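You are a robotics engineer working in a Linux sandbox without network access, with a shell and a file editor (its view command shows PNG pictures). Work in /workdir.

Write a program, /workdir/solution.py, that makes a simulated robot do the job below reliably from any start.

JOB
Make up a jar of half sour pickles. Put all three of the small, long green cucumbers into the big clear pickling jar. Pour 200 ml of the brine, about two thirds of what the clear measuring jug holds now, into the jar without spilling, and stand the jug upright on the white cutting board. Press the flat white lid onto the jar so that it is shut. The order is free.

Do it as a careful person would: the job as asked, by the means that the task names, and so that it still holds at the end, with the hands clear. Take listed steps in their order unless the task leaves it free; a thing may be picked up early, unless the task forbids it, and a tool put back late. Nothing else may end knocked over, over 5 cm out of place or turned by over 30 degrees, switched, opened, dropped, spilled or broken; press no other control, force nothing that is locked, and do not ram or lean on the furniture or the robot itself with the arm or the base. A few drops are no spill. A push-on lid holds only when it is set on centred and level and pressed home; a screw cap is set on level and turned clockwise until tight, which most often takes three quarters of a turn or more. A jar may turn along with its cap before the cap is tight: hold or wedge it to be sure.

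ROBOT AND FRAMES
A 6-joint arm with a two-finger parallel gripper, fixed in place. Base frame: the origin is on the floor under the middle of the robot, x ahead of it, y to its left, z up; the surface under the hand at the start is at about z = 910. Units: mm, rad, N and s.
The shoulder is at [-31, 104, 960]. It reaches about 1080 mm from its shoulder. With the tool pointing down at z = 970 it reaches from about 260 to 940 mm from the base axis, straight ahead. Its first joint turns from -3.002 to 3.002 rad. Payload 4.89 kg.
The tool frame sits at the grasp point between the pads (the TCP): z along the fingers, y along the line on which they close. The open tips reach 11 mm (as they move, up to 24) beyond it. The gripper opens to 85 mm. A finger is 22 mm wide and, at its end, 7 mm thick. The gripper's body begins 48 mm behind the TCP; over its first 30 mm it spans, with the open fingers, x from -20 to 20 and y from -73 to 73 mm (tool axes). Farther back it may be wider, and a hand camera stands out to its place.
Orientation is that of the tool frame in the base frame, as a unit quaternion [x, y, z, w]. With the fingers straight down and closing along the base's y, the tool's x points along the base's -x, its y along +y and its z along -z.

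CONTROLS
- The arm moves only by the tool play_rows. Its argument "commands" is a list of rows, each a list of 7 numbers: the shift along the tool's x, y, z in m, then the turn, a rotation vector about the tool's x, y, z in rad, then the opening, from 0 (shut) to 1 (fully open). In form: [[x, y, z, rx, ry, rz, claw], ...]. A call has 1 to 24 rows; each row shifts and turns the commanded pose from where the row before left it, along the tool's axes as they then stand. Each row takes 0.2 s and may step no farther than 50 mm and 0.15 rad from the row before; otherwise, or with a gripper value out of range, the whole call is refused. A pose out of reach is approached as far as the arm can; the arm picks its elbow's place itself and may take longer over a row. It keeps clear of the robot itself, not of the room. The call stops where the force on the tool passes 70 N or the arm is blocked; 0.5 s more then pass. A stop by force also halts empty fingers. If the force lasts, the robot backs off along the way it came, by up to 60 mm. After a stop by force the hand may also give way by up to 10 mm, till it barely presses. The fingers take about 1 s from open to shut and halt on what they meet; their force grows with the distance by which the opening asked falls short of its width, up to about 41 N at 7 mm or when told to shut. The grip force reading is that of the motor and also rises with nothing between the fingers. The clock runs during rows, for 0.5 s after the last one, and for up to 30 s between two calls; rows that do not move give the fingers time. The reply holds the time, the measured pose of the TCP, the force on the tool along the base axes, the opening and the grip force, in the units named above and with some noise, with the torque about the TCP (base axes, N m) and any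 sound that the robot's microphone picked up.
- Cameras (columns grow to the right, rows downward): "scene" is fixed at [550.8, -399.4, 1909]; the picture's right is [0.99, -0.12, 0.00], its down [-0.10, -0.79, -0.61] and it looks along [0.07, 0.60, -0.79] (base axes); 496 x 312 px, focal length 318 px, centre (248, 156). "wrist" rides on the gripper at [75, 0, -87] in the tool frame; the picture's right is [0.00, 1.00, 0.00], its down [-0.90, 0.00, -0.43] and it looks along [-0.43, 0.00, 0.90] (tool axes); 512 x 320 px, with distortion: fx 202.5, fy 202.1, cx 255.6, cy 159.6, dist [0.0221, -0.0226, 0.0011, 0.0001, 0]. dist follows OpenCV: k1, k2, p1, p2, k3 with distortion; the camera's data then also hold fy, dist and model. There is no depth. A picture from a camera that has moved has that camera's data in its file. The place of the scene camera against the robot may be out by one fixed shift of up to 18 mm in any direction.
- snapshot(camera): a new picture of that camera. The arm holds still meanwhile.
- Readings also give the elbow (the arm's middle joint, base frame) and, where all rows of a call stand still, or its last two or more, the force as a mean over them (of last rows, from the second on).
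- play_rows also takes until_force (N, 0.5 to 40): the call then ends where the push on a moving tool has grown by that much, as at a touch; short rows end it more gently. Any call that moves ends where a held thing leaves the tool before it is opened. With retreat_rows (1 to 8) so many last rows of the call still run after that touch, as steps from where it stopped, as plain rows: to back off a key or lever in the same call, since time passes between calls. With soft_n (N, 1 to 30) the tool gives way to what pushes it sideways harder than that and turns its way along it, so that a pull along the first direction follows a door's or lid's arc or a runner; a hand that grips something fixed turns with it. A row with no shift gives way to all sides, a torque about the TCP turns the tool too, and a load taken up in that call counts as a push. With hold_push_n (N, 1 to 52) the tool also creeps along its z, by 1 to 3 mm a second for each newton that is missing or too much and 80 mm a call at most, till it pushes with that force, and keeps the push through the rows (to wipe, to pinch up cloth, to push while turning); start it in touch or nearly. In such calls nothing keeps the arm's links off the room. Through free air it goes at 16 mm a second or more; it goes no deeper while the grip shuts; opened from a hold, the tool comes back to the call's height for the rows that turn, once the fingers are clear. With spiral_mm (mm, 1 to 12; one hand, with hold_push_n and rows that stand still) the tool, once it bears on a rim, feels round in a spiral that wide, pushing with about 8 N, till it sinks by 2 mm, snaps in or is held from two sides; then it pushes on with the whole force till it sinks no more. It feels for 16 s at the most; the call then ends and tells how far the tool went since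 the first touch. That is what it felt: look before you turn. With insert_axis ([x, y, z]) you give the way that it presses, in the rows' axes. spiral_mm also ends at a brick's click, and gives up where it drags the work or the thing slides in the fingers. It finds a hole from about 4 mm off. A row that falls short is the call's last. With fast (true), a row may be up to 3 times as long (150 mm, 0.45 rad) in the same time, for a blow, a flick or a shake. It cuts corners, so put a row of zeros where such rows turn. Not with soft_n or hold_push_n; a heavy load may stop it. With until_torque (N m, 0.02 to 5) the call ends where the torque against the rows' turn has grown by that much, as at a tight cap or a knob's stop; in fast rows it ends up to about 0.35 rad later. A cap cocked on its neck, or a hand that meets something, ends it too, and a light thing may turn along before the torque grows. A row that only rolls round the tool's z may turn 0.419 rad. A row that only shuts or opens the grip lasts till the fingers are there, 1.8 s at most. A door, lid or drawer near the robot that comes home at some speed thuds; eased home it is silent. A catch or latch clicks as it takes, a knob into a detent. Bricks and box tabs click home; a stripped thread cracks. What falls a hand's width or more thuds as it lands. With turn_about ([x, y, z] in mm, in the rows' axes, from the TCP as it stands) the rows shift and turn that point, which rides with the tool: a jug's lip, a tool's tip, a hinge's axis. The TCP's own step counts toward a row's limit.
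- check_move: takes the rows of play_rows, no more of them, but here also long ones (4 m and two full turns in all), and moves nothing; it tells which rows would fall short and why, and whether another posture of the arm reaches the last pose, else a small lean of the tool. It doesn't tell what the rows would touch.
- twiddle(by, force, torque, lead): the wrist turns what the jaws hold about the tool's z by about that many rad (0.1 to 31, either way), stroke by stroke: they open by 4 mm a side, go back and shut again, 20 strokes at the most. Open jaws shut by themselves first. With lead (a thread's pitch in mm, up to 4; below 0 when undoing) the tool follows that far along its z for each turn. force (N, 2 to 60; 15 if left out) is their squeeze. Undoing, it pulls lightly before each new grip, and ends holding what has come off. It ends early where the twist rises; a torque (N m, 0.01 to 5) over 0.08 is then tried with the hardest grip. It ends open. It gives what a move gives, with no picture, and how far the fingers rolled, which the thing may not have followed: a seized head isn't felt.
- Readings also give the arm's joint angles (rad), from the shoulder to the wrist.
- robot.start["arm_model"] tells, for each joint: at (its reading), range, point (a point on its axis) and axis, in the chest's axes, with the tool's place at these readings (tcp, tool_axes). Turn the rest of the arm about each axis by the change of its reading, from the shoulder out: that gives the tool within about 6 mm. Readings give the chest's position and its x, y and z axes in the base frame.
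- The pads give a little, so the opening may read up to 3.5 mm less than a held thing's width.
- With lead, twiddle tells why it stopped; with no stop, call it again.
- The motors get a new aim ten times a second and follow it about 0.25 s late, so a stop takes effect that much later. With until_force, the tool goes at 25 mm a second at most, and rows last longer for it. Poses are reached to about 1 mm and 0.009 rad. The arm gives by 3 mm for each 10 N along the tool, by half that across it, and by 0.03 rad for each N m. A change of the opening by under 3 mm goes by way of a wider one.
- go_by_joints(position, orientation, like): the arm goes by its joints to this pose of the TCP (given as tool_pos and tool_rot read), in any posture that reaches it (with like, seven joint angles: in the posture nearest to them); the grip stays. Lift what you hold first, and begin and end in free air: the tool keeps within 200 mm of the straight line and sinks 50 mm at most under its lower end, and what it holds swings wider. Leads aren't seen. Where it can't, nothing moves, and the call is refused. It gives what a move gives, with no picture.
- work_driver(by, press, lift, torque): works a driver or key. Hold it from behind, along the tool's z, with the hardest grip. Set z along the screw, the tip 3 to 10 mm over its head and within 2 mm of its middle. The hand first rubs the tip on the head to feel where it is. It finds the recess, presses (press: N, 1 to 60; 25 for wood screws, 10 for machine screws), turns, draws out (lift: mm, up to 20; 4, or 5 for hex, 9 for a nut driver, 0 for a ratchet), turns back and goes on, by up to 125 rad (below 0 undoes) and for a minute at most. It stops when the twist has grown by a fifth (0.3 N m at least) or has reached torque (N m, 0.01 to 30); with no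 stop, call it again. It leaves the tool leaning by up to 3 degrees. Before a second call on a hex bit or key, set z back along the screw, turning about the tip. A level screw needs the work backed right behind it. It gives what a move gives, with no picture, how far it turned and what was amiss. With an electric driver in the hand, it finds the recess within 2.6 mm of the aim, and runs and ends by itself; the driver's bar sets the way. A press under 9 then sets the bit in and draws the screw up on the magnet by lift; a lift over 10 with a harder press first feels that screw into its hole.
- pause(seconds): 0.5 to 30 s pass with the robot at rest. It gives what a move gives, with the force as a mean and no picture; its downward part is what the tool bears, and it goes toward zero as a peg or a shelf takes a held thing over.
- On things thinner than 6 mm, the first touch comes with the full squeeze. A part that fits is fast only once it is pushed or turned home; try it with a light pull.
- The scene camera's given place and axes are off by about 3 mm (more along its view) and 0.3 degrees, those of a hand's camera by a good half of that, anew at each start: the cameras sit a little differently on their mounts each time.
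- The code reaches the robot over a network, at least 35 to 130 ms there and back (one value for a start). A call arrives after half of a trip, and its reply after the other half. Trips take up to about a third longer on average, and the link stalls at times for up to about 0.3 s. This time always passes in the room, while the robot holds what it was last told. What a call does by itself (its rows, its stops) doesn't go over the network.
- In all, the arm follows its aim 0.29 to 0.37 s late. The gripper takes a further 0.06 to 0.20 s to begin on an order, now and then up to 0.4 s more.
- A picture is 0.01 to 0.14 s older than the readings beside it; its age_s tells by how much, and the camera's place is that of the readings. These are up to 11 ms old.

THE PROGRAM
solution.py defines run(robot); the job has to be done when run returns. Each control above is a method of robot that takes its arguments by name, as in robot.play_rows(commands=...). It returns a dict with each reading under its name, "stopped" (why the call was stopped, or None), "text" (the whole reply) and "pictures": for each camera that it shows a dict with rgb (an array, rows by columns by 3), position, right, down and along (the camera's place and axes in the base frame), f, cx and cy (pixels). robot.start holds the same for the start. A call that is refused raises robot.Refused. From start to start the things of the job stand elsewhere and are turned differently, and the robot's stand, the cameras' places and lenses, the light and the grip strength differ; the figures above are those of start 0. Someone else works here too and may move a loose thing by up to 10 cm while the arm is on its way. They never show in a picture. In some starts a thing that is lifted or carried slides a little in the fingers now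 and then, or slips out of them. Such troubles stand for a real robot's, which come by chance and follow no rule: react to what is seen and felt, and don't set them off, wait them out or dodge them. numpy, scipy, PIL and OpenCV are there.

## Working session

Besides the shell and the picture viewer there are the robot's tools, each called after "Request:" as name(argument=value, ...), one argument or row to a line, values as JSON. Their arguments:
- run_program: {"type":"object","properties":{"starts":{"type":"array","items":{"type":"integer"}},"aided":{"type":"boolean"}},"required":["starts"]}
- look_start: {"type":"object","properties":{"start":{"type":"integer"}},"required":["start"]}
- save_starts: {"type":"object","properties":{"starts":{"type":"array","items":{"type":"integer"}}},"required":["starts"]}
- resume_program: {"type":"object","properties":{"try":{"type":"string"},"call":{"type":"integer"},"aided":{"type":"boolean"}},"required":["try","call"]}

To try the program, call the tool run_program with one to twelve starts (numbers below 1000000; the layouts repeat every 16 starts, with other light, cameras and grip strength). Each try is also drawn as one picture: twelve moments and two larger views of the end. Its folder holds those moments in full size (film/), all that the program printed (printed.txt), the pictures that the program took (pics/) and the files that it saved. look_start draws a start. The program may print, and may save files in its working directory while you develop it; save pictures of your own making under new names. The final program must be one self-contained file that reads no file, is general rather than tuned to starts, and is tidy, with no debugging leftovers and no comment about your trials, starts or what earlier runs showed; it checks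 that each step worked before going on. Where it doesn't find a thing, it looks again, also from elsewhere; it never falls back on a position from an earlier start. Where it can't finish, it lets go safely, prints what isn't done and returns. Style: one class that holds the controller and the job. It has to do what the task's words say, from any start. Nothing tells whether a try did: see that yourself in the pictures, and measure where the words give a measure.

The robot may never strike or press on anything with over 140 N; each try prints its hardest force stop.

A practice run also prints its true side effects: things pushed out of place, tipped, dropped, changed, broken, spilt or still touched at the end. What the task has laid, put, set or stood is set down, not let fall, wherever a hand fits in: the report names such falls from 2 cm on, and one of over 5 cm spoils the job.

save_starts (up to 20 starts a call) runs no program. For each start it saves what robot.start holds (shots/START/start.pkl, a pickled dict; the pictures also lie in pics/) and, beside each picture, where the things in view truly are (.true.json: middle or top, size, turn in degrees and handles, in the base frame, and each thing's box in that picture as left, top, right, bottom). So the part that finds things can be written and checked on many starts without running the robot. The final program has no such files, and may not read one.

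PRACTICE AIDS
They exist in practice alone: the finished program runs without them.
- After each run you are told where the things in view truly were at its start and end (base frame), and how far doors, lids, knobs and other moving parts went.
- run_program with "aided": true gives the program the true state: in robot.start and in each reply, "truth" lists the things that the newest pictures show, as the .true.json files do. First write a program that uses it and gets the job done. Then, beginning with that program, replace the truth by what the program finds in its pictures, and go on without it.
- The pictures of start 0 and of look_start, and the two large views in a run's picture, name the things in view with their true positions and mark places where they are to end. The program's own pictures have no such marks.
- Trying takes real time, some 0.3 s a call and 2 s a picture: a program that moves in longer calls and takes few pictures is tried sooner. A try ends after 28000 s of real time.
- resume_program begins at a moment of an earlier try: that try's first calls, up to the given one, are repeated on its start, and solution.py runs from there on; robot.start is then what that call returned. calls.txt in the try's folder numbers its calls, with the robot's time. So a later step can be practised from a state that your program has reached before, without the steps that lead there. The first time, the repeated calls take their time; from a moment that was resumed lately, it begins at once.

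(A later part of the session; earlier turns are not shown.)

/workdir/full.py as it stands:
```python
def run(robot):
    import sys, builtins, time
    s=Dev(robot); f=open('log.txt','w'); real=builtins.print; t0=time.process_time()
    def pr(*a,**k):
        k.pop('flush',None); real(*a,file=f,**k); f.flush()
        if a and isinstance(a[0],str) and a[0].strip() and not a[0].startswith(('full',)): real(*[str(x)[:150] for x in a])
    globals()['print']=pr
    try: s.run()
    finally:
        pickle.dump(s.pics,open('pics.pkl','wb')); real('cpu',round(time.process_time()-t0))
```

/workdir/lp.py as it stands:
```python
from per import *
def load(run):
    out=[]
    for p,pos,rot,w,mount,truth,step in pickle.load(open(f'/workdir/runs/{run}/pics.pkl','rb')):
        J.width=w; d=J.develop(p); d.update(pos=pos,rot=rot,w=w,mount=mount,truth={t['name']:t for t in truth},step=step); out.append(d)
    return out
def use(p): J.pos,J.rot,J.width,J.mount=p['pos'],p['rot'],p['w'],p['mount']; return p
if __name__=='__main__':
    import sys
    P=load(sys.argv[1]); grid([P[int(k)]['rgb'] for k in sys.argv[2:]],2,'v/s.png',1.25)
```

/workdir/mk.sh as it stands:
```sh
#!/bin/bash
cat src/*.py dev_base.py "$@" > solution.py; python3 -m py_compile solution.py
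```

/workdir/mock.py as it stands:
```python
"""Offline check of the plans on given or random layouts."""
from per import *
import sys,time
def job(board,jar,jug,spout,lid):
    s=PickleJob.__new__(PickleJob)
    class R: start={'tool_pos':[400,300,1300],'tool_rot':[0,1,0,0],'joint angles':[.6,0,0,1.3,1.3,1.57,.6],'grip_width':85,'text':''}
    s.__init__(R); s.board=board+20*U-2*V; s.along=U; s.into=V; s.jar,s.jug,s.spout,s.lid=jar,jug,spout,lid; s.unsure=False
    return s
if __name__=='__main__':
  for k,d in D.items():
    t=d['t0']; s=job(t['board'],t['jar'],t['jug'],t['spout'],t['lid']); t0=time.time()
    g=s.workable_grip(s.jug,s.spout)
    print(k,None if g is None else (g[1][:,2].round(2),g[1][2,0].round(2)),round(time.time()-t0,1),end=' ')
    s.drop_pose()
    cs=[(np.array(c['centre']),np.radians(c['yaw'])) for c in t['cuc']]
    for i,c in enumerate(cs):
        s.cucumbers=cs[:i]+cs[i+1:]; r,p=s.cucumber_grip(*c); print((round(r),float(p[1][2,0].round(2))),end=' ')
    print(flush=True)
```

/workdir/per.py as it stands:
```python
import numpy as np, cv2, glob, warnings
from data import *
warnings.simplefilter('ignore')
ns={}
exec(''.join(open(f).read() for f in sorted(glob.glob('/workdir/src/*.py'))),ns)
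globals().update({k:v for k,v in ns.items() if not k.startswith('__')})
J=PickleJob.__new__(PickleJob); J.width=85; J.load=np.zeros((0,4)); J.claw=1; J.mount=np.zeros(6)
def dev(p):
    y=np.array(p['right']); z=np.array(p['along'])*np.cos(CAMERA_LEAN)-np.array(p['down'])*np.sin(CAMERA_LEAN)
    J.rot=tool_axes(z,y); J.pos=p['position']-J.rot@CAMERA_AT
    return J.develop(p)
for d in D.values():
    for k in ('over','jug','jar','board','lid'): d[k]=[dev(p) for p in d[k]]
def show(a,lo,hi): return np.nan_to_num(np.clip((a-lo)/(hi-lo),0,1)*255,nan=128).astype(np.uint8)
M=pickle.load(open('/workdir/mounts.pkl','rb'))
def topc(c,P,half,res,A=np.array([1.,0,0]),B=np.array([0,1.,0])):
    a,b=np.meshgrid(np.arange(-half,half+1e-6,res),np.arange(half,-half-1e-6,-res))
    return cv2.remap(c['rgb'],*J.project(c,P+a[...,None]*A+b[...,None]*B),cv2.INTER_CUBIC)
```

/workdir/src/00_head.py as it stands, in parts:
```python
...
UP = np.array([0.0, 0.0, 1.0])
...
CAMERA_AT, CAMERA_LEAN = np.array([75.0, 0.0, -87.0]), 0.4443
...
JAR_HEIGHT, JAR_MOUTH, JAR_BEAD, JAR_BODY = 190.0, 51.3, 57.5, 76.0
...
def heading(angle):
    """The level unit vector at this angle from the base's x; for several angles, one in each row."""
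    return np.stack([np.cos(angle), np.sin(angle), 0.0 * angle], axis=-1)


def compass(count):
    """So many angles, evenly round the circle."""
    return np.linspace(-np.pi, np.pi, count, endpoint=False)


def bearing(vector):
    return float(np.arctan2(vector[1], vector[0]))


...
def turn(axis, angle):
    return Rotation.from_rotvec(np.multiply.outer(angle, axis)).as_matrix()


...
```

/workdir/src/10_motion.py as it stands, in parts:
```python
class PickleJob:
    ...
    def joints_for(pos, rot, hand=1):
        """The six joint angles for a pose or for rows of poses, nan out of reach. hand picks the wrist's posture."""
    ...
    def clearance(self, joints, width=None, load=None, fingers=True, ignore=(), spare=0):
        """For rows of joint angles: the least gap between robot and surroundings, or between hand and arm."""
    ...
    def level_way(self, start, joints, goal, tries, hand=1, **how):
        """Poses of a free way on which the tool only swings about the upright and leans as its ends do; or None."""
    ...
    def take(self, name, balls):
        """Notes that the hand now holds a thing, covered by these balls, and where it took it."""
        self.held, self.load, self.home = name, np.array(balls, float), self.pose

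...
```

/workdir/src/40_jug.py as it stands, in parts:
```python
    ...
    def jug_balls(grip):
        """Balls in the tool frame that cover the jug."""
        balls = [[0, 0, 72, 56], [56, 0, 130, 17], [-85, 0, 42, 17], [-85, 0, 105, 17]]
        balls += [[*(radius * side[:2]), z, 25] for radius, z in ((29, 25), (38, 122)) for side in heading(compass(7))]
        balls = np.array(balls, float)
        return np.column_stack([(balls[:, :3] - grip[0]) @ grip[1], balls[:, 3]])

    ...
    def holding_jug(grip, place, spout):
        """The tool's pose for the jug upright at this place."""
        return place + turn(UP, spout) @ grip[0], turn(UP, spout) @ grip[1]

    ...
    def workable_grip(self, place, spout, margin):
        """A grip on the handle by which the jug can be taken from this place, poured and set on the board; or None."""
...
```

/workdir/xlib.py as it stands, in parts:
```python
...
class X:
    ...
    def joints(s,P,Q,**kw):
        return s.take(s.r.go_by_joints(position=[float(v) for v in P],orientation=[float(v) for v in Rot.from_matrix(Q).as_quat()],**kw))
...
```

Request:
resume_program(
  try="029_start48",
  call=268,
  aided=true,
)

```text
start 48: the program ran to its end; ended at 819 s after 146 calls; force stops 0; side effects: none; picture: runs/031_start48/film.png
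truly, at the start (base frame, mm): pickling cucumber middle [475.0, 602.0, 935.0], turned -129.0 degrees; pickling jar middle [791.0, 315.0, 1005.0], turned 65.0 degrees; pickling cucumber middle [410.0, 728.0, 934.0], turned 11.0 degrees; pickling cucumber middle [526.0, 477.0, 934.0], turned 40.0 degrees; measuring jug middle [929.0, 50.0, 982.0], turned 109.0 degrees; cutting board top [466.0, 593.0, 920.0], turned -45.0 degrees
truly, at the end (base frame, mm): pickling jar middle [791.0, 315.0, 1005.0], turned 66.0 degrees; measuring jug middle [453.0, 587.0, 992.0], turned 123.0 degrees; jar lid middle [791.0, 315.0, 1097.0], turned 157.0 degrees; cancel button middle [865.0, 489.0, 987.0], slid to -0.0 (shut 0.0, open 2.0); browning dial middle [861.0, 486.0, 948.0], turned to 0.0 degrees (shut 0.0, open 250.0); toaster lever middle [910.0, 541.0, 1020.0], slid to -0.0 (shut 0.0, open 48.0); toaster middle [937.0, 572.0, 990.0], turned -41.0 degrees; nearly spent towel roll middle [1033.0, 366.0, 932.0], turned -37.0 degrees; seed catalog middle [1108.0, 478.0, 1062.0], turned -48.0 degrees; garden flyer middle [1113.0, 477.0, 1065.0]; market flyer middle [1122.0, 462.0, 1066.0]; box flap middle [891.0, 700.0, 1146.0], turned to -0.0 degrees (shut 0.0, open 150.0); lime middle [813.0, 626.0, 933.0], turned -35.0 degrees; toaster plug middle [1037.0, 639.0, 1117.0], turned -45.0 degrees; vacuum sealer carton middle [1145.0, 418.0, 984.0], turned -45.0 degrees; ginger snap box middle [892.0, 700.0, 1027.0], turned -140.0 degrees
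truly, parts that move: toaster lever slides from 0 (shut) to 48 (open) mm: -0 at the start, -0 to -0 on the way, -0 at the end; cancel button slides from 0 (shut) to 2 (open) mm: -0 at the start, -0 to -0 on the way, -0 at the end; browning dial turns from 0 (shut) to 250 (open) degrees: 0 at the start, 0 to 0 on the way, 0 at the end; blender speed dial turns from 0 (shut) to 120 (open) degrees: 0 at the start, 0 to 0 on the way, 0 at the end; box flap turns from 0 (shut) to 150 (open) degrees: -0 at the start, -0 to -0 on the way, -0 at the end
0]], [0.04, [670.3, 240.1, 910.0]]] 
    670.4 slide_lid  
    pic 12 jar[791,315,1005]y65t0jug[453,587,992]y123t0lid[697,138,916]y-79t180
    674.2 spot_edge [[503.6, -58.7, 910.0], 0.78] 
    pic 13 jar[791,315,1005]y65t0jug[453,587,992]y123t0lid[697,138,916]y-79t180
    680.4 spot_lid [[0.5, [697.0, 137.4, 910.0]], [0.08, [683.9, 117.6, 910.0]], [0.06, [729.8, 127.2, 910.0]]] 
       pic 14 jar[791,315,1005]y65t0jug[453,587,992]y123t0lid[697,138,916]y-79t180
       687.9 spot_lid [[0.42, [694.0, 137.5, 910.0]], [0.06, [725.9, 130.3, 910.0]], [0.05, [700.3, 171.2, 910.0]]] 
    709.5 slide_lid  
    pic 15 jar[791,315,1005]y65t0jug[453,587,992]y123t0lid[456,16,916]y-82t180
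    712.6 spot_edge [[441.7, 2.0, 910.0], 0.73] 
    pic 16 jar[791,315,1005]y65t0jug[453,587,992]y123t0lid[456,16,916]y-82t180
    717.8 spot_lid [[0.43, [454.7, 15.7, 910.0]], [0.43, [454.7, 15.8, 910.0]], [0.06, [381.2, 148.1, 910.0]]] 
 742.6 fetch_lid [-0.0, -1.0, -0.0] 
    742.6 hooking_side [0.21, 1] 
    756.9 carry  
    pic 17 jar[791,315,1005]y65t0jug[453,587,992]y123t0lid[725,299,1238]y158t15
    758.1 spot_held_lid [[-2.2, 2.1, 61.5], [0.02, -1.0, 0.03]] 
    758.1 spot_jar [[0.81, [789.1, 314.4, 910.0]], [0.14, [747.1, 285.2, 910.0]], [0.0, [886.0, 363.7, 910.0]]] 
    pic 18 jar[791,315,1005]y65t0jug[453,587,992]y123t0lid[803,317,1150]y159t12
    763.4 spot_held_lid [[-4.2, 3.2, 61.7], [0.01, -1.0, 0.05]] 
       * 770.8 [744.1, 300.8, 1118.9] [0.2, 0.9, 0.2] [0.01, 0.01, -0.02] 11.6 36.2 ['stopped in row 14: the force on the tool changed by as much as was ask']
       * 775.5 [731.3, 298.7, 1122.4] [0.5, 0.3, 0.3] [0.0, 0.02, 0.05] 11.6 35.5 ['stopped in row 15: the force on the tool changed by as much as was ask']
    775.5 hook_lid True 
 784.1 set_lid_on  
 pic 19 jar[791,315,1005]y66t0jug[453,587,992]y123t0lid[791,315,1099]y157t0
 792.8 spot_lid [[0.49, [789.4, 314.6, 1093.0]], [0.07, [780.9, 289.4, 1093.0]], [0.07, [819.9, 302.2, 1093.0]]] 
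       pic 20 jar[791,315,1005]y66t0jug[453,587,992]y123t0lid[791,315,1099]y157t0
       804.3 spot_lid [[0.43, [789.2, 314.8, 1093.0]], [0.1, [776.5, 294.5, 1093.0]], [0.04, [761.9, 329.2, 1093.0]]] 
       * 811.8 [784.9, 313.0, 1130.1] [0.4, 0.0, 0.3] [0.06, 0.01, -0.02] 0.0 26.0 ['stopped in row 17: the force on the tool changed by as much as was ask']
    811.8 touch_lid -0.61 
    * 814.6 [784.8, 313.0, 1128.4] [2.4, 1.5, 24.9] [-0.03, 0.06, 0.01] 0.0 25.8 ['heard: snap']
 819.0 press_lid True [785.1, 313.7, 1202.9]
True
```

```bash
cd /workdir && ls runs | tail -4 && cp -r src old/src_d && ./mk.sh full.py && head -c 0 solution.py && grep -c "" solution.py && grep -E "Trouble|slide_lid|touch_lid" runs/031_start48/printed.txt | cut -c1-120
```

```text
028_start52
029_start48
030_start48
031_start48
1385
    610.3 touch_lid -9.3 
    641.6 slide_lid  
    670.4 slide_lid  
    709.5 slide_lid  
    811.8 touch_lid -0.61 
```

Request:
run_program(
  starts=[3,31,43,48,9,22,27,17],
  aided=true,
)

```text
start 3: the program ran to its end; ended at 582 s after 281 calls; force stops 0; side effects: none; picture: runs/032_start3/film.png
truly, at the start (base frame, mm): pickling cucumber middle [546.0, 672.0, 935.0], turned -129.0 degrees; pickling jar middle [756.0, 390.0, 1005.0], turned 144.0 degrees; pickling cucumber middle [415.0, 727.0, 934.0], turned -15.0 degrees; pickling cucumber middle [573.0, 472.0, 934.0], turned -95.0 degrees; measuring jug middle [839.0, 177.0, 982.0], turned 165.0 degrees; cutting board top [536.0, 664.0, 920.0], turned -45.0 degrees
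truly, at the end (base frame, mm): pickling jar middle [756.0, 390.0, 1005.0], turned 144.0 degrees; measuring jug middle [519.0, 653.0, 992.0], turned 139.0 degrees; cutting board top [536.0, 664.0, 920.0], turned -45.0 degrees; cutting board middle [550.0, 651.0, 915.0], turned -44.0 degrees; jar lid middle [756.0, 390.0, 1097.0], turned -86.0 degrees; dried chili pepper middle [623.0, 836.0, 912.0], turned -93.0 degrees; paper towel roll middle [368.0, 820.0, 945.0], turned -138.0 degrees; small glass bowl middle [597.0, 902.0, 933.0], turned -45.0 degrees; lime middle [846.0, 749.0, 933.0], turned 35.0 degrees; lime middle [808.0, 823.0, 933.0], turned -40.0 degrees; lime middle [884.0, 696.0, 933.0], turned -35.0 degrees; paper towel middle [331.0, 819.0, 910.0]; box flap middle [962.0, 771.0, 1146.0], turned to -0.0 degrees (shut 0.0, open 150.0)
truly, parts that move: browning dial turns from 0 (shut) to 250 (open) degrees: 0 at the start, 0 to 0 on the way, 0 at the end; toaster lever slides from 0 (shut) to 48 (open) mm: -0 at the start, -0 to -0 on the way, -0 at the end; cancel button slides from 0 (shut) to 2 (open) mm: -0 at the start, -0 to -0 on the way, -0 at the end; bowl cupboard drawer slides from 0 (shut) to 475 (open) mm: 0 at the start, 0 to 0 on the way, 0 at the end; box flap turns from 0 (shut) to 150 (open) degrees: -0 at the start, -0 to -0 on the way, -0 at the end
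3 cucumbers and about 198 ml of brine went into the jar, and it is shut.
cpu 28

start 31: the program ran to its end; ended at 562 s after 278 calls; force stops 0; side effects: none; picture: runs/032_start31/film.png
truly, at the start (base frame, mm): pickling cucumber middle [475.0, 602.0, 935.0], turned -129.0 degrees; pickling jar middle [659.0, 314.0, 1005.0], turned -157.0 degrees; pickling cucumber middle [348.0, 592.0, 934.0], turned 113.0 degrees; pickling cucumber middle [477.0, 464.0, 934.0], turned 135.0 degrees; measuring jug middle [821.0, 128.0, 982.0], turned 121.0 degrees; cutting board top [466.0, 593.0, 920.0], turned -45.0 degrees; jar lid middle [622.0, -42.0, 916.0], turned -45.0 degrees
truly, at the end (base frame, mm): pickling jar middle [659.0, 314.0, 1005.0], turned -157.0 degrees; measuring jug middle [460.0, 588.0, 992.0], turned 101.0 degrees; cutting board top [466.0, 593.0, 920.0], turned -45.0 degrees; cutting board middle [479.0, 580.0, 915.0], turned -44.0 degrees; paper towel roll middle [298.0, 749.0, 945.0], turned -138.0 degrees; dried chili pepper middle [553.0, 765.0, 912.0], turned -93.0 degrees; small glass bowl middle [527.0, 831.0, 933.0], turned -45.0 degrees; paper towel middle [261.0, 748.0, 910.0]; salt lid middle [631.0, 946.0, 1086.0], turned 136.0 degrees; measuring spoon middle [635.0, 962.0, 1091.0], turned -107.0 degrees; lime middle [738.0, 752.0, 933.0], turned -40.0 degrees; salt canister middle [631.0, 946.0, 1001.0], turned 136.0 degrees; lime middle [776.0, 678.0, 933.0], turned 35.0 degrees
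truly, parts that move: toaster lever slides from 0 (shut) to 48 (open) mm: -0 at the start, -0 to -0 on the way, -0 at the end; browning dial turns from 0 (shut) to 250 (open) degrees: 0 at the start, 0 to 0 on the way, 0 at the end; box flap turns from 0 (shut) to 150 (open) degrees: -0 at the start, -0 to -0 on the way, -0 at the end; cancel button slides from 0 (shut) to 2 (open) mm: -0 at the start, -0 to -0 on the way, -0 at the end; bowl cupboard drawer slides from 0 (shut) to 475 (open) mm: 0 at the start, 0 to 0 on the way, 0 at the end
3 cucumbers and about 201 ml of brine went into the jar, and it is shut.
cpu 30

start 43: the program ran to its end; ended at 573 s after 287 calls; force stops 0; side effects: none; picture: runs/032_start43/film.png
truly, at the start (base frame, mm): pickling cucumber middle [439.0, 637.0, 935.0], turned -129.0 degrees; pickling jar middle [698.0, 426.0, 1005.0], turned -175.0 degrees; pickling cucumber middle [325.0, 604.0, 934.0], turned -13.0 degrees; pickling cucumber middle [411.0, 521.0, 934.0], turned 22.0 degrees; measuring jug middle [896.0, 93.0, 982.0], turned 83.0 degrees; cutting board top [430.0, 629.0, 920.0], turned -45.0 degrees; jar lid middle [587.0, -7.0, 916.0], turned -45.0 degrees
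truly, at the end (base frame, mm): pickling jar middle [698.0, 426.0, 1005.0], turned -175.0 degrees; measuring jug middle [419.0, 625.0, 992.0], turned 120.0 degrees; cutting board top [430.0, 629.0, 920.0], turned -45.0 degrees; cutting board middle [444.0, 615.0, 915.0], turned -44.0 degrees; paper towel roll middle [262.0, 785.0, 945.0], turned -138.0 degrees; dried chili pepper middle [517.0, 800.0, 912.0], turned -93.0 degrees; paper towel middle [225.0, 783.0, 910.0]; small glass bowl middle [491.0, 866.0, 933.0], turned -45.0 degrees; salt lid middle [595.0, 982.0, 1086.0], turned 136.0 degrees; lime middle [702.0, 788.0, 933.0], turned -40.0 degrees; measuring spoon middle [600.0, 998.0, 1091.0], turned -107.0 degrees
truly, parts that move: toaster lever slides from 0 (shut) to 48 (open) mm: -0 at the start, -0 to -0 on the way, -0 at the end; cancel button slides from 0 (shut) to 2 (open) mm: -0 at the start, -0 to -0 on the way, -0 at the end; browning dial turns from 0 (shut) to 250 (open) degrees: 0 at the start, 0 to 0 on the way, 0 at the end; bowl cupboard drawer slides from 0 (shut) to 475 (open) mm: 0 at the start, 0 to 0 on the way, 0 at the end; blender speed dial turns from 0 (shut) to 120 (open) degrees: 0 at the start, 0 to 0 on the way, 0 at the end; box flap turns from 0 (shut) to 150 (open) degrees: -0 at the start, -0 to -0 on the way, -0 at the end; wall cupboard light button slides from 0 (shut) to 2 (open) mm: -0 at the start, -0 to -0 on the way, -0 at the end
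3 cucumbers and about 203 ml of brine went into the jar, and it is shut.
cpu 30

start 48: the program ran to its end; ended at 622 s after 286 calls; force stops 0; side effects: none; picture: runs/032_start48/film.png
truly, at the start (base frame, mm): pickling cucumber middle [475.0, 602.0, 935.0], turned -129.0 degrees; pickling jar middle [791.0, 315.0, 1005.0], turned 65.0 degrees; pickling cucumber middle [410.0, 728.0, 934.0], turned 11.0 degrees; pickling cucumber middle [526.0, 477.0, 934.0], turned 40.0 degrees; measuring jug middle [929.0, 50.0, 982.0], turned 109.0 degrees; cutting board top [466.0, 593.0, 920.0], turned -45.0 degrees
truly, at the end (base frame, mm): pickling jar middle [791.0, 315.0, 1005.0], turned 65.0 degrees; measuring jug middle [452.0, 587.0, 992.0], turned 123.0 degrees; cutting board top [466.0, 593.0, 920.0], turned -45.0 degrees; cutting board middle [479.0, 580.0, 915.0], turned -44.0 degrees; paper towel roll middle [298.0, 749.0, 945.0], turned -138.0 degrees; dried chili pepper middle [552.0, 765.0, 912.0], turned -93.0 degrees; small glass bowl middle [526.0, 831.0, 933.0], turned -45.0 degrees; paper towel middle [260.0, 748.0, 910.0]; salt lid middle [630.0, 946.0, 1086.0], turned 136.0 degrees; measuring spoon middle [635.0, 963.0, 1091.0], turned -107.0 degrees; lime middle [738.0, 752.0, 933.0], turned -40.0 degrees; salt canister middle [630.0, 946.0, 1001.0], turned 136.0 degrees; lime middle [775.0, 678.0, 933.0], turned 35.0 degrees
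truly, parts that move: toaster lever slides from 0 (shut) to 48 (open) mm: -0 at the start, -0 to -0 on the way, -0 at the end; box flap turns from 0 (shut) to 150 (open) degrees: -0 at the start, -0 to -0 on the way, -0 at the end; cancel button slides from 0 (shut) to 2 (open) mm: -0 at the start, -0 to -0 on the way, -0 at the end; browning dial turns from 0 (shut) to 250 (open) degrees: 0 at the start, 0 to 0 on the way, 0 at the end; blender speed dial turns from 0 (shut) to 120 (open) degrees: 0 at the start, 0 to 0 on the way, 0 at the end; bowl cupboard drawer slides from 0 (shut) to 475 (open) mm: 0 at the start, 0 to 0 on the way, 0 at the end
3 cucumbers and about 211 ml of brine went into the jar, and it is shut.
cpu 30

start 9: the program ran to its end; ended at 585 s after 286 calls; force stops 0; side effects: none; picture: runs/032_start9/film.png
truly, at the start (base frame, mm): pickling cucumber middle [475.0, 602.0, 935.0], turned -129.0 degrees; pickling jar middle [633.0, 293.0, 1005.0], turned 6.0 degrees; pickling cucumber middle [356.0, 654.0, 934.0], turned 150.0 degrees; pickling cucumber middle [412.0, 503.0, 934.0], turned 94.0 degrees; measuring jug middle [906.0, 94.0, 982.0], turned 125.0 degrees; cutting board top [466.0, 593.0, 920.0], turned -45.0 degrees
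truly, at the end (base frame, mm): pickling jar middle [634.0, 293.0, 1005.0], turned 6.0 degrees; measuring jug middle [448.0, 579.0, 992.0], turned 136.0 degrees; cutting board top [466.0, 593.0, 920.0], turned -45.0 degrees; cutting board middle [479.0, 580.0, 915.0], turned -44.0 degrees; paper towel roll middle [298.0, 749.0, 945.0], turned -138.0 degrees; dried chili pepper middle [552.0, 765.0, 912.0], turned -93.0 degrees; small glass bowl middle [526.0, 831.0, 933.0], turned -45.0 degrees; paper towel middle [260.0, 748.0, 910.0]; jar lid middle [634.0, 293.0, 1097.0], turned -86.0 degrees; salt lid middle [630.0, 946.0, 1086.0], turned 136.0 degrees; lime middle [738.0, 752.0, 933.0], turned -40.0 degrees; measuring spoon middle [635.0, 963.0, 1091.0], turned -107.0 degrees; salt canister middle [630.0, 946.0, 1001.0], turned 136.0 degrees; lime middle [775.0, 678.0, 933.0], turned 35.0 degrees
truly, parts that move: toaster lever slides from 0 (shut) to 48 (open) mm: -0 at the start, -0 to -0 on the way, -0 at the end; box flap turns from 0 (shut) to 150 (open) degrees: -0 at the start, -0 to -0 on the way, -0 at the end; cancel button slides from 0 (shut) to 2 (open) mm: -0 at the start, -0 to -0 on the way, -0 at the end; browning dial turns from 0 (shut) to 250 (open) degrees: 0 at the start, 0 to 0 on the way, 0 at the end; bowl cupboard drawer slides from 0 (shut) to 475 (open) mm: 0 at the start, 0 to 0 on the way, 0 at the end; blender speed dial turns from 0 (shut) to 120 (open) degrees: 0 at the start, 0 to 0 on the way, 0 at the end; wall cupboard light button slides from 0 (shut) to 2 (open) mm: -0 at the start, -0 to -0 on the way, -0 at the end
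3 cucumbers and about 208 ml of brine went into the jar, and it is shut.
cpu 29

start 22: the program ran to its end; ended at 533 s after 269 calls; force stops 0; side effects: none; picture: runs/032_start22/film.png
truly, at the start (base frame, mm): pickling cucumber middle [546.0, 602.0, 935.0], turned -129.0 degrees; pickling jar middle [727.0, 186.0, 1005.0], turned -126.0 degrees; pickling cucumber middle [460.0, 692.0, 934.0], turned 57.0 degrees; pickling cucumber middle [516.0, 475.0, 934.0], turned -159.0 degrees; measuring jug middle [920.0, 334.0, 982.0], turned 39.0 degrees; cutting board top [536.0, 593.0, 920.0], turned -45.0 degrees
truly, at the end (base frame, mm): pickling jar middle [727.0, 186.0, 1005.0], turned -126.0 degrees; measuring jug middle [813.0, 330.0, 982.0], turned 65.0 degrees; cutting board top [536.0, 593.0, 920.0], turned -45.0 degrees; cancel button middle [935.0, 489.0, 987.0], slid to -0.0 (shut 0.0, open 2.0); browning dial middle [932.0, 486.0, 948.0], turned to 0.0 degrees (shut 0.0, open 250.0); toaster lever middle [980.0, 541.0, 1020.0], slid to -0.0 (shut 0.0, open 48.0); lime middle [884.0, 626.0, 933.0], turned -35.0 degrees; toaster middle [1007.0, 572.0, 990.0], turned -41.0 degrees; lime middle [846.0, 678.0, 933.0], turned 35.0 degrees; cutting board middle [550.0, 580.0, 915.0], turned -44.0 degrees; ginger snap box middle [963.0, 700.0, 1027.0], turned -140.0 degrees; box flap middle [962.0, 700.0, 1146.0], turned to -0.0 degrees (shut 0.0, open 150.0); lime middle [808.0, 752.0, 933.0], turned -40.0 degrees; nearly spent towel roll middle [1103.0, 366.0, 932.0], turned -37.0 degrees; tomato middle [886.0, 755.0, 944.0]; dried chili pepper middle [623.0, 765.0, 912.0], turned -93.0 degrees
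truly, parts that move: browning dial turns from 0 (shut) to 250 (open) degrees: 0 at the start, 0 to 0 on the way, 0 at the end; toaster lever slides from 0 (shut) to 48 (open) mm: -0 at the start, -0 to -0 on the way, -0 at the end; box flap turns from 0 (shut) to 150 (open) degrees: -0 at the start, -0 to -0 on the way, -0 at the end; cancel button slides from 0 (shut) to 2 (open) mm: -0 at the start, -0 to -0 on the way, -0 at the end
Trouble at 305 s: the fingers met something on their way to the jug
Trouble at 385 s: the jar is not plainly seen
Trouble at 447 s: the jar is not plainly seen
Trouble at 511 s: the jar is not plainly seen
Not done: pouring the brine and standing the jug on the board; pressing the lid onto the jar; seeing that the jug still stands on the board
cpu 47

start 27: the program ran to its end; ended at 601 s after 288 calls; force stops 0; side effects: none; picture: runs/032_start27/film.png
truly, at the start (base frame, mm): pickling cucumber middle [439.0, 637.0, 935.0], turned -129.0 degrees; pickling jar middle [698.0, 426.0, 1005.0], turned -175.0 degrees; pickling cucumber middle [325.0, 604.0, 934.0], turned -13.0 degrees; pickling cucumber middle [411.0, 521.0, 934.0], turned 22.0 degrees; measuring jug middle [896.0, 93.0, 982.0], turned 83.0 degrees; cutting board top [430.0, 629.0, 920.0], turned -45.0 degrees
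truly, at the end (base frame, mm): pickling jar middle [698.0, 426.0, 1005.0], turned -175.0 degrees; measuring jug middle [419.0, 618.0, 992.0], turned 122.0 degrees; cutting board top [430.0, 629.0, 920.0], turned -45.0 degrees; cutting board middle [444.0, 615.0, 915.0], turned -44.0 degrees; paper towel roll middle [262.0, 785.0, 945.0], turned -138.0 degrees; dried chili pepper middle [517.0, 800.0, 912.0], turned -93.0 degrees; paper towel middle [225.0, 783.0, 910.0]; small glass bowl middle [491.0, 866.0, 933.0], turned -45.0 degrees; jar lid middle [698.0, 426.0, 1097.0], turned -86.0 degrees; salt lid middle [595.0, 982.0, 1086.0], turned 136.0 degrees
truly, parts that move: toaster lever slides from 0 (shut) to 48 (open) mm: -0 at the start, -0 to -0 on the way, -0 at the end; cancel button slides from 0 (shut) to 2 (open) mm: -0 at the start, -0 to -0 on the way, -0 at the end; browning dial turns from 0 (shut) to 250 (open) degrees: 0 at the start, 0 to 0 on the way, 0 at the end; blender speed dial turns from 0 (shut) to 120 (open) degrees: 0 at the start, 0 to 0 on the way, 0 at the end; box flap turns from 0 (shut) to 150 (open) degrees: -0 at the start, -0 to -0 on the way, -0 at the end; wall cupboard light button slides from 0 (shut) to 2 (open) mm: -0 at the start, -0 to -0 on the way, -0 at the end; bowl cupboard drawer slides from 0 (shut) to 475 (open) mm: 0 at the start, 0 to 0 on the way, 0 at the end
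3 cucumbers and about 198 ml of brine went into the jar, and it is shut.
cpu 29

start 17: the program ran to its end; ended at 674 s after 330 calls; force stops 0; side effects: none; picture: runs/032_start17/film.png
truly, at the start (base frame, mm): pickling cucumber middle [440.0, 637.0, 935.0], turned -129.0 degrees; pickling jar middle [626.0, 373.0, 1005.0], turned 48.0 degrees; pickling cucumber middle [312.0, 679.0, 934.0], turned 18.0 degrees; pickling cucumber middle [519.0, 558.0, 934.0], turned -90.0 degrees; measuring jug middle [697.0, 185.0, 982.0], turned 34.0 degrees; cutting board top [431.0, 629.0, 920.0], turned -45.0 degrees
truly, at the end (base frame, mm): pickling jar middle [626.0, 373.0, 1005.0], turned 48.0 degrees; measuring jug middle [437.0, 605.0, 992.0], turned -20.0 degrees; cutting board top [431.0, 629.0, 920.0], turned -45.0 degrees; cutting board middle [444.0, 615.0, 915.0], turned -44.0 degrees; paper towel roll middle [263.0, 785.0, 945.0], turned -138.0 degrees; paper towel middle [225.0, 783.0, 910.0]; dried chili pepper middle [517.0, 800.0, 912.0], turned -93.0 degrees; small glass bowl middle [491.0, 866.0, 933.0], turned -45.0 degrees; jar lid middle [626.0, 373.0, 1097.0], turned -84.0 degrees
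truly, parts that move: browning dial turns from 0 (shut) to 250 (open) degrees: 0 at the start, 0 to 0 on the way, 0 at the end; toaster lever slides from 0 (shut) to 48 (open) mm: -0 at the start, -0 to -0 on the way, -0 at the end; cancel button slides from 0 (shut) to 2 (open) mm: -0 at the start, -0 to -0 on the way, -0 at the end; box flap turns from 0 (shut) to 150 (open) degrees: -0 at the start, -0 to -0 on the way, -0 at the end; bowl cupboard drawer slides from 0 (shut) to 475 (open) mm: 0 at the start, 0 to 0 on the way, 0 at the end
3 cucumbers and about 196 ml of brine went into the jar, and it is shut.
cpu 35
```

```bash
cd /workdir && python3 ev.py 032 && awk '/drop_cucumber/{n++} n>=3' runs/032_start22/log.txt | sed -E 's/jar\[[^ ]*t0jug/jug/' | cut -c1-150 | head -75
```

```text
032_start3 snap thuds 0 restage 0 ['p29:lid79'] []
032_start9 snap thuds 0 restage 0 ['p29:lid81'] []
032_start17 snap thuds 0 restage 1 ['p22:jug9', 'p31:lid78', 'p34:lid14'] []
032_start22 NOSNAP thuds 0 restage 1 ['p22:jug105', 'p24:jug8'] ['305', '385', '447', '511']
032_start27 snap thuds 0 restage 0 ['p30:lid78'] []
032_start31 snap thuds 0 restage 0 ['p29:lid78'] []
032_start43 snap thuds 0 restage 0 ['p30:lid78'] []
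032_start48 snap thuds 0 restage 0 ['p29:lid81'] []
 220.6 drop_cucumber  
 pic 19 jug[920,334,982]y39t0lid[693,-42,916]y-45t0
 225.9 spot_jar [[0.4, [725.4, 186.7, 910.0]], [0.1, [634.3, 130.6, 910.0]], [0.01, [665.2, 98.0, 910.0]]] 
 pic 20 jug[920,334,982]y39t0
 231.2 spot_jug [[0.75, [908.2, 325.3, 910.0], -2.46], [0.04, [793.0, 341.3, 910.0], 1.66], [0.03, [1006.9, 263.2, 910.0], 1.65]] 
       231.2 pouring_side -1.88 
       231.2 standing_place [[527.3, 573.6, 920.0], -1.4] 
    231.2 better_place [[[0.1, -56.8, 135.7], '..'], [808.6, 324.9, 910.0], -2.12] 
       pic 21 jug[920,334,982]y39t0
       241.2 spot_jug [[0.74, [908.0, 324.3, 910.0], -2.51], [0.08, [834.1, 397.1, 910.0], 1.67], [0.06, [858.3, 421.3, 910.0], 3.08]] 
    256.6 lift_jug  
       262.9 carry  
       * 267.8 [759.9, 354.7, 1046.1] [-0.2, 0.0, -2.8] [0.02, 0.11, -0.02] 5.5 26.4 ['stopped in row 21: the force on the tool changed by as much as 
    272.6 set_jug_down  
    pic 22 jug[815,340,982]y59t0lid[693,-42,916]y-45t0
    279.5 spot_jug [[0.75, [807.1, 326.9, 910.0], -2.13], [0.01, [765.6, 345.2, 910.0], 1.66], [0.0, [742.0, 209.2, 910.0], 0.83]] 
    279.5 pouring_side -1.88 
    279.5 standing_place [[527.3, 573.6, 920.0], -1.4] 
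       pic 23 jug[815,340,982]y59t0
       291.4 spot_jug [[0.14, [806.9, 328.7, 910.0], -2.09], [0.07, [850.3, 226.9, 910.0], -2.24], [0.02, [808.1, 430.7, 910.0], -1.21]] 
       * 304.7 [844.9, 415.8, 1019.3] [0.3, -0.3, -0.4] [-0.02, 0.03, 0.0] 27.6 0.0 ['stopped in row 12: the force on the tool changed by as much as w
Trouble at 305 s: the fingers met something on their way to the jug
    306.8 weigh 0.23 ((1.5,), [0.04, 0.04, 0.0], 27.6, 0.1, 0)
 312.8 let_go  
 pic 24 jug[812,333,982]y63t0lid[693,-42,916]y-45t0
 320.1 spot_jar [[0.43, [725.7, 186.9, 910.0]], [0.23, [773.2, 306.3, 910.0]], [-0.01, [638.2, 87.8, 910.0]]] 
 pic 25 jug[812,333,982]y63t0lid[693,-42,916]y-45t0
 325.4 spot_jug [[0.74, [804.6, 320.1, 910.0], -2.06], [0.01, [824.8, 205.3, 910.0], 1.11], [0.0, [918.6, 297.0, 910.0], 2.21]] 
    325.4 pouring_side -1.68 
    325.4 standing_place [[527.3, 573.6, 920.0], -1.4] 
       pic 26 jug[812,333,982]y63t0
       335.9 spot_jug [[0.12, [804.2, 321.9, 910.0], -2.04], [0.02, [921.4, 331.7, 910.0], 0.44], [0.01, [841.2, 252.7, 910.0], 2.85]] 
       * 350.0 [840.9, 409.3, 1013.6] [1.3, -0.1, 0.2] [0.0, 0.01, 0.01] 27.7 0.1 ['stopped in row 12: the force on the tool changed by as much as was
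    354.8 lift_jug  
 354.8 fetch_jug [[-96.0, -9.0, 104.3], '..'] 
    385.4 weigh 4.5 ((30,), [0.37, -0.17, 0.0], 10.0, 27.7, 0)
Trouble at 385 s: the jar is not plainly seen
    390.8 weigh 4.42 ((1.5,), [0.36, -0.16, -0.02], 10.0, 27.4, 0)
    396.1 carry  
    * 399.2 [840.2, 409.2, 1018.4] [-0.3, 0.1, -4.3] [0.35, -0.13, -0.01] 10.0 28.1 ['stopped in row 13: the force on the tool changed by as much as w
 405.3 let_go  
 pic 27 jug[811,331,982]y63t0lid[693,-42,916]y-45t0
 412.4 spot_jar [[0.42, [725.6, 186.8, 910.0]], [0.23, [773.5, 305.0, 910.0]], [-0.02, [638.7, 124.4, 910.0]]] 
 pic 28 jug[811,331,982]y63t0lid[693,-42,916]y-45t0
 417.7 spot_jug [[0.74, [804.4, 318.4, 910.0], -2.03], [0.0, [739.0, 317.2, 910.0], 1.67], [-0.0, [741.1, 208.1, 910.0], -0.93]] 
    417.7 pouring_side -1.68 
    417.7 standing_place [[527.3, 573.6, 920.0], -1.4] 
       pic 29 jug[811,331,982]y63t0
       427.9 spot_jug [[0.14, [804.0, 319.4, 910.0], -2.0], [0.05, [818.7, 435.3, 910.0], 0.89], [0.03, [910.1, 329.0, 910.0], 0.55]] 
    447.0 lift_jug  
 447.0 fetch_jug [[-96.0, -9.0, 104.3], '..'] 
Trouble at 447 s: the jar is not plainly seen
    452.3 weigh 4.42 ((1.5,), [0.37, -0.12, 0.04], 10.0, 28.2, 0)
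    457.6 carry  
    * 461.1 [838.0, 408.5, 1015.9] [-0.5, 0.0, -4.4] [0.33, -0.06, -0.01] 10.0 28.2 ['stopped in row 13: the force on the tool changed by as much as w
 467.1 let_go  
 pic 30 jug[811,330,982]y64t0lid[693,-42,916]y-45t0
 476.0 spot_jar [[0.43, [725.5, 186.8, 910.0]], [0.24, [773.0, 303.4, 910.0]], [0.1, [634.3, 130.7, 910.0]]] 
 pic 31 jug[811,330,982]y64t0lid[693,-42,916]y-45t0
 481.3 spot_jug [[0.7, [804.5, 316.6, 910.0], -2.04], [0.03, [772.6, 309.8, 910.0], -0.69], [-0.0, [741.1, 207.4, 910.0], -0.92]] 
    481.3 pouring_side -1.68 
    481.3 standing_place [[527.3, 573.6, 920.0], -1.4] 
       pic 32 jug[811,330,982]y64t0
       491.9 spot_jug [[0.12, [804.2, 318.0, 910.0], -2.0], [0.03, [920.5, 328.5, 910.0], 0.45], [0.01, [820.3, 433.7, 910.0], 0.95]] 
       * 506.1 [838.1, 406.8, 1016.1] [-1.1, 0.0, 1.1] [0.02, -0.05, 0.0] 27.4 0.1 ['stopped in row 12: the force on the tool changed by as much as wa
    511.0 lift_jug  
 511.0 fetch_jug [[-96.0, -9.0, 104.3], '..'] 
Trouble at 511 s: the jar is not plainly seen
    516.9 weigh 4.43 ((1.5,), [0.39, -0.13, -0.01], 10.0, 27.3, 0)
    524.0 carry  
    * 527.3 [838.2, 408.0, 1019.2] [-0.7, -0.4, -3.8] [0.32, -0.07, -0.02] 10.0 28.0 ['stopped in row 13: the force on the tool changed by as much as 
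 533.4 let_go  
Not done: pouring the brine and standing the jug on the board; pressing the lid onto the jar; seeing that the jug still stands on the board
```

```bash
cd /workdir && for s in 3 9 17 27 31 43 48; do grep -B3 " lift_jug" runs/032_start$s/log.txt | grep -E "spot_jug|\* " | cut -c1-125 | sed "s/^ */$s: /"; done; grep -h -o "spot_jar \[\[0\.[0-9]*" runs/032_start*/log.txt runs/028_start*/log.txt | grep -o "0\.[0-9]*" | sort -n | awk '{a[NR]=$1} END{print NR; for(i=1;i<=24;i++) printf a[i]" "}'; python3 lp.py 032_start22 19 23 24 21
```

```text
3: 229.6 spot_jug [[0.15, [852.7, 173.9, 910.0], -0.24], [-0.0, [931.8, 193.0, 910.0], -1.77], [-0.01, [942.8, 228.2, 910
9: 246.3 spot_jug [[0.25, [915.1, 82.2, 910.0], 0.53], [0.08, [980.6, 194.3, 910.0], -1.89], [-0.0, [824.0, 157.1, 910.0]
17: 236.5 spot_jug [[0.71, [684.7, 177.1, 910.0], -2.5], [0.1, [714.8, 300.9, 910.0], -2.92], [0.01, [624.0, 224.5, 910.0]
17: 290.9 spot_jug [[0.33, [684.8, 174.2, 910.0], -2.92], [0.13, [737.9, 222.6, 910.0], 3.07], [0.03, [688.6, 224.1, 910.0
17: * 304.2 [782.3, 184.8, 1015.0] [0.2, -1.0, -0.2] [-0.03, 0.0, 0.03] 28.2 0.0 ['stopped in row 12: the force on the too
27: 239.3 spot_jug [[0.18, [895.7, 78.3, 910.0], -0.42], [0.01, [940.7, -35.5, 910.0], 3.02], [0.0, [925.3, 135.8, 910.0],
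27: * 253.9 [897.6, 174.6, 1014.1] [0.4, -0.8, -0.7] [0.02, -0.01, -0.03] 27.5 0.0 ['stopped in row 12: the force on the t
31: 239.2 spot_jug [[0.33, [828.6, 115.6, 910.0], 0.04], [0.07, [880.3, 219.5, 910.0], -0.64], [0.05, [724.2, 168.2, 910.0
31: * 253.2 [770.4, 192.9, 1015.8] [-0.3, 0.4, 0.0] [0.0, 0.03, 0.01] 28.4 0.1 ['stopped in row 12: the force on the tool 
43: 239.6 spot_jug [[0.31, [894.2, 78.5, 910.0], -1.69], [0.01, [938.5, 133.5, 910.0], 2.27], [-0.0, [974.7, 130.6, 910.0]
43: * 253.6 [895.3, 174.2, 1016.1] [-0.1, -0.5, -0.3] [0.0, -0.02, 0.0] 27.7 0.0 ['stopped in row 12: the force on the too
48: 252.3 spot_jug [[0.17, [935.4, 35.1, 910.0], -1.13], [0.02, [1031.6, 60.2, 910.0], 2.41], [-0.01, [910.5, 70.7, 910.0]
184
0.38 0.38 0.38 0.4 0.42 0.42 0.43 0.43 0.43 0.44 0.44 0.45 0.46 0.47 0.47 0.49 0.49 0.5 0.5 0.51 0.51 0.51 0.52 0.53 
```

View /workdir/v/s.png

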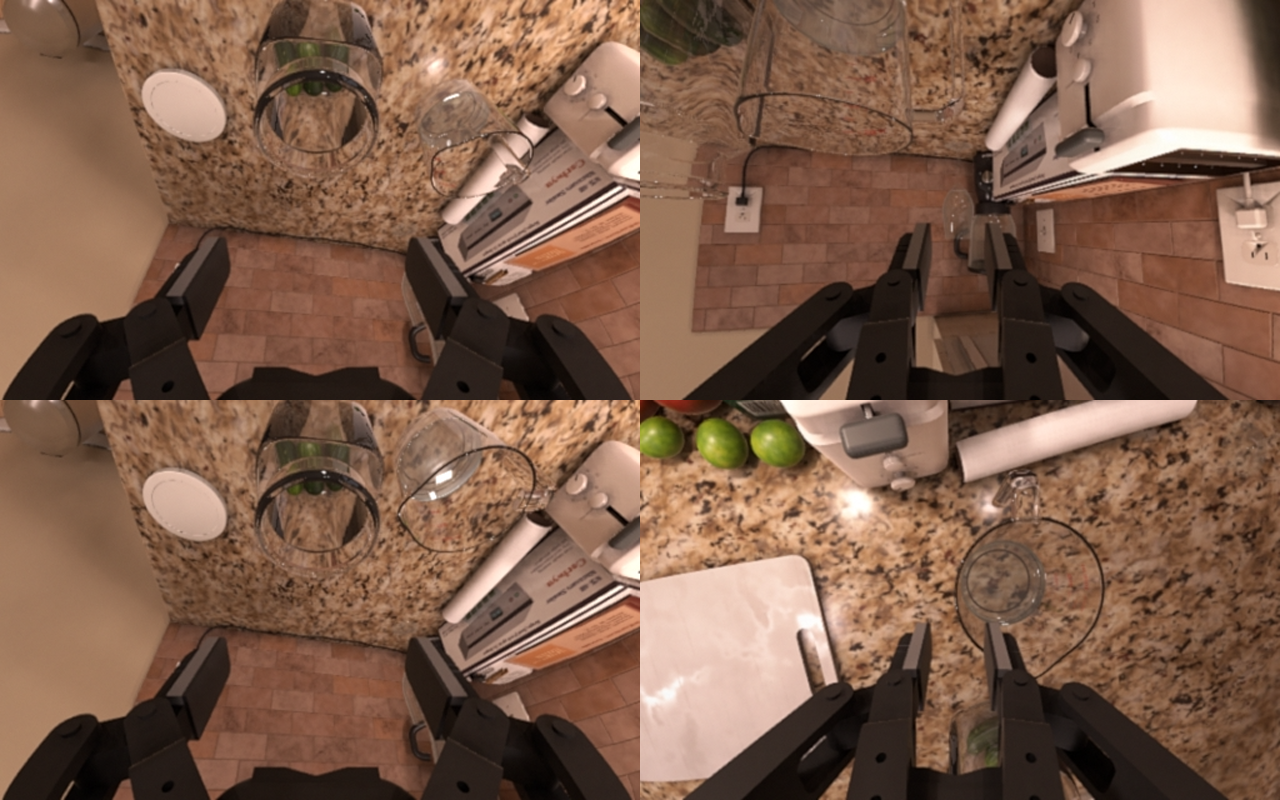

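```bash
cd /workdir && cat > t13.py <<'EOF'
from mock import *
s=job(np.array([536.,593,920]),np.array([725.5,186.8,910]),np.array([804.6,320.1,910]),-2.06,np.array([693.,-42,910]))
grip=s.workable_grip(s.jug,s.spout,12); print(grip[0],grip[1].round(2))
s.pos,s.rot=s.holding_jug(grip,s.jug+45*UP,s.spout); s.joints=s.joints_for(*s.pose); s.width=10; s.take('jug',s.jug_balls(grip)); print(s.joints.round(2))
rim=s.jar+JAR_HEIGHT*UP
for side, aside, nod, lean in itertools.product(compass(18), (-0.4, 0, 0.4), (0, 0.25), (0.75, 0.9)):
    eye = rim + 300 * (UP * np.cos(lean) - heading(side) * np.sin(lean))
    rot = turn(UP, side + aside - bearing(grip[1][:, 2])) @ grip[1]
    rot = turn(heading(side + aside + np.pi / 2), nod) @ rot
    sight = (rim - eye) @ rot @ turn(np.array([0, 1, 0]), -CAMERA_LEAN)
    pose = eye - rot @ CAMERA_AT, rot
    q = s.joints_for(*pose)
    if -0.05 < sight[0] / sight[2] < 0.5 and np.isfinite(q).all() and s.clearance(q)[0]>25:
        print(round(side,2),aside,nod,lean,round(sight[0]/sight[2],2),q.round(2),s.clearance(q).round(),round(np.linalg.norm(q-s.joints)+3*nod+lean,2),bool(s.level_way(s.pose,s.joints,pose,25)))
EOF
python3 t13.py | head -50; grep -h -B3 " glance_at_jar" runs/032_start*/log.txt runs/028_start*/log.txt | grep spot_jar | cut -c1-100 | awk '{printf $3" "$7" | "}'
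```

```text
[-96.          -9.00447102 104.34965534] [[-0.   -1.    0.  ]
 [-0.43  0.    0.9 ]
 [-0.9   0.   -0.43]]
[0.54 0.9  1.02 2.74 2.45 0.63]
-1.4 0.4 0.25 0.9 0.49 [0.5  0.74 0.4  1.22 2.44 1.46] [31.] 3.49 False
-1.05 0 0.25 0.9 0.44 [0.52 0.47 0.83 1.3  2.44 1.57] [29.] 3.43 False
-1.05 0.4 0.25 0.9 0.49 [0.52 0.39 1.06 1.89 2.35 0.98] [35.] 2.7 False
-0.7 -0.4 0.25 0.9 0.49 [0.5  0.25 1.13 1.35 2.44 1.61] [27.] 3.48 False
-0.7 0 0.25 0.9 0.44 [0.49 0.19 1.32 1.92 2.36 1.01] [34.] 2.84 False
-0.7 0.4 0.25 0.9 0.49 [0.46 0.16 1.42 2.28 2.13 0.55] [64.] 2.66 False
-0.35 -0.4 0.25 0.9 0.49 [0.41 0.01 1.52 1.98 2.35 0.97] [35.] 2.97 False
-0.35 0 0.25 0.9 0.44 [ 0.37 -0.02  1.61  2.32  2.1   0.51] [69.] 2.88 False
-0.35 0.4 0.25 0.9 0.49 [ 0.32 -0.05  1.66  2.47  1.77  0.17] [74.] 3.09 False
0.0 -0.4 0.25 0.9 0.49 [ 0.21 -0.15  1.73  2.36  2.02  0.42] [75.] 3.09 False
0.0 0 0.25 0.9 0.44 [ 0.14 -0.17  1.77  2.46  1.68  0.09] [95.] 3.33 False
0.0 0.4 0.25 0.9 0.49 [ 0.07 -0.2   1.79  2.43  1.32 -0.22] [74.] 3.67 False
0.35 -0.4 0.25 0.9 0.49 [-0.06 -0.21  1.8   2.46  1.56 -0.01] [95.] 3.52 False
0.35 0 0.25 0.9 0.44 [-0.14 -0.23  1.81  2.39  1.2  -0.33] [95.] 3.88 False
0.35 0.4 0.25 0.9 0.49 [-0.2  -0.24  1.77  2.14  0.9  -0.73] [74.] 4.29 True
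0.7 -0.4 0.25 0.9 0.49 [-0.29 -0.16  1.74  2.37  1.13 -0.41] [95.] 3.95 False
0.7 0 0.25 0.9 0.44 [-0.34 -0.16  1.7   2.08  0.85 -0.83] [95.] 4.38 True
0.7 0.4 0.25 0.9 0.49 [-0.36 -0.13  1.57  1.58  0.71 -1.39] [74.] 4.91 True
1.05 -0.4 0.25 0.9 0.49 [-0.39 -0.    1.55  2.09  0.85 -0.83] [96.] 4.31 True
1.05 0 0.25 0.9 0.44 [-0.41  0.03  1.42  1.59  0.71 -1.4 ] [96.] 4.86 True
1.05 0.4 0.25 0.9 0.49 [-0.41  0.13  1.2   1.01  0.75 -2.  ] [74.] 5.43 False
1.4 -0.4 0.25 0.9 0.49 [-0.4   0.22  1.22  1.65  0.72 -1.31] [95.] 4.7 False
1.4 0 0.25 0.9 0.44 [-0.4   0.32  0.97  1.04  0.73 -1.91] [94.] 5.33 False
1.4 0.4 0.25 0.9 0.49 [-0.38  0.48  0.66  0.54  0.89 -2.39] [74.] 5.84 False
1.75 -0.4 0.25 0.9 0.49 [-0.36  0.54  0.67  1.07  0.71 -1.77] [92.] 5.2 False
[[0.92, [0.2, | [[0.38, [0.04, | [[0.44, [0.03, | [[0.86, [0.14, | [[0.38, [-0.01, | [[0.86, [0.12, | [[0.91, [0.17, | [[0.91, [0.19, | [[0.91, [0.17, | [[0.38, [-0.01, | [[0.89, [0.2, | [[0.89, [0.0, | [[0.47, [0.05, | [[0.84, [0.13, | [[0.87, [0.11, | [[0.93, [0.22, | [[0.54, [0.0, | [[0.47, [0.03, | [[0.42, [0.12, | 
```

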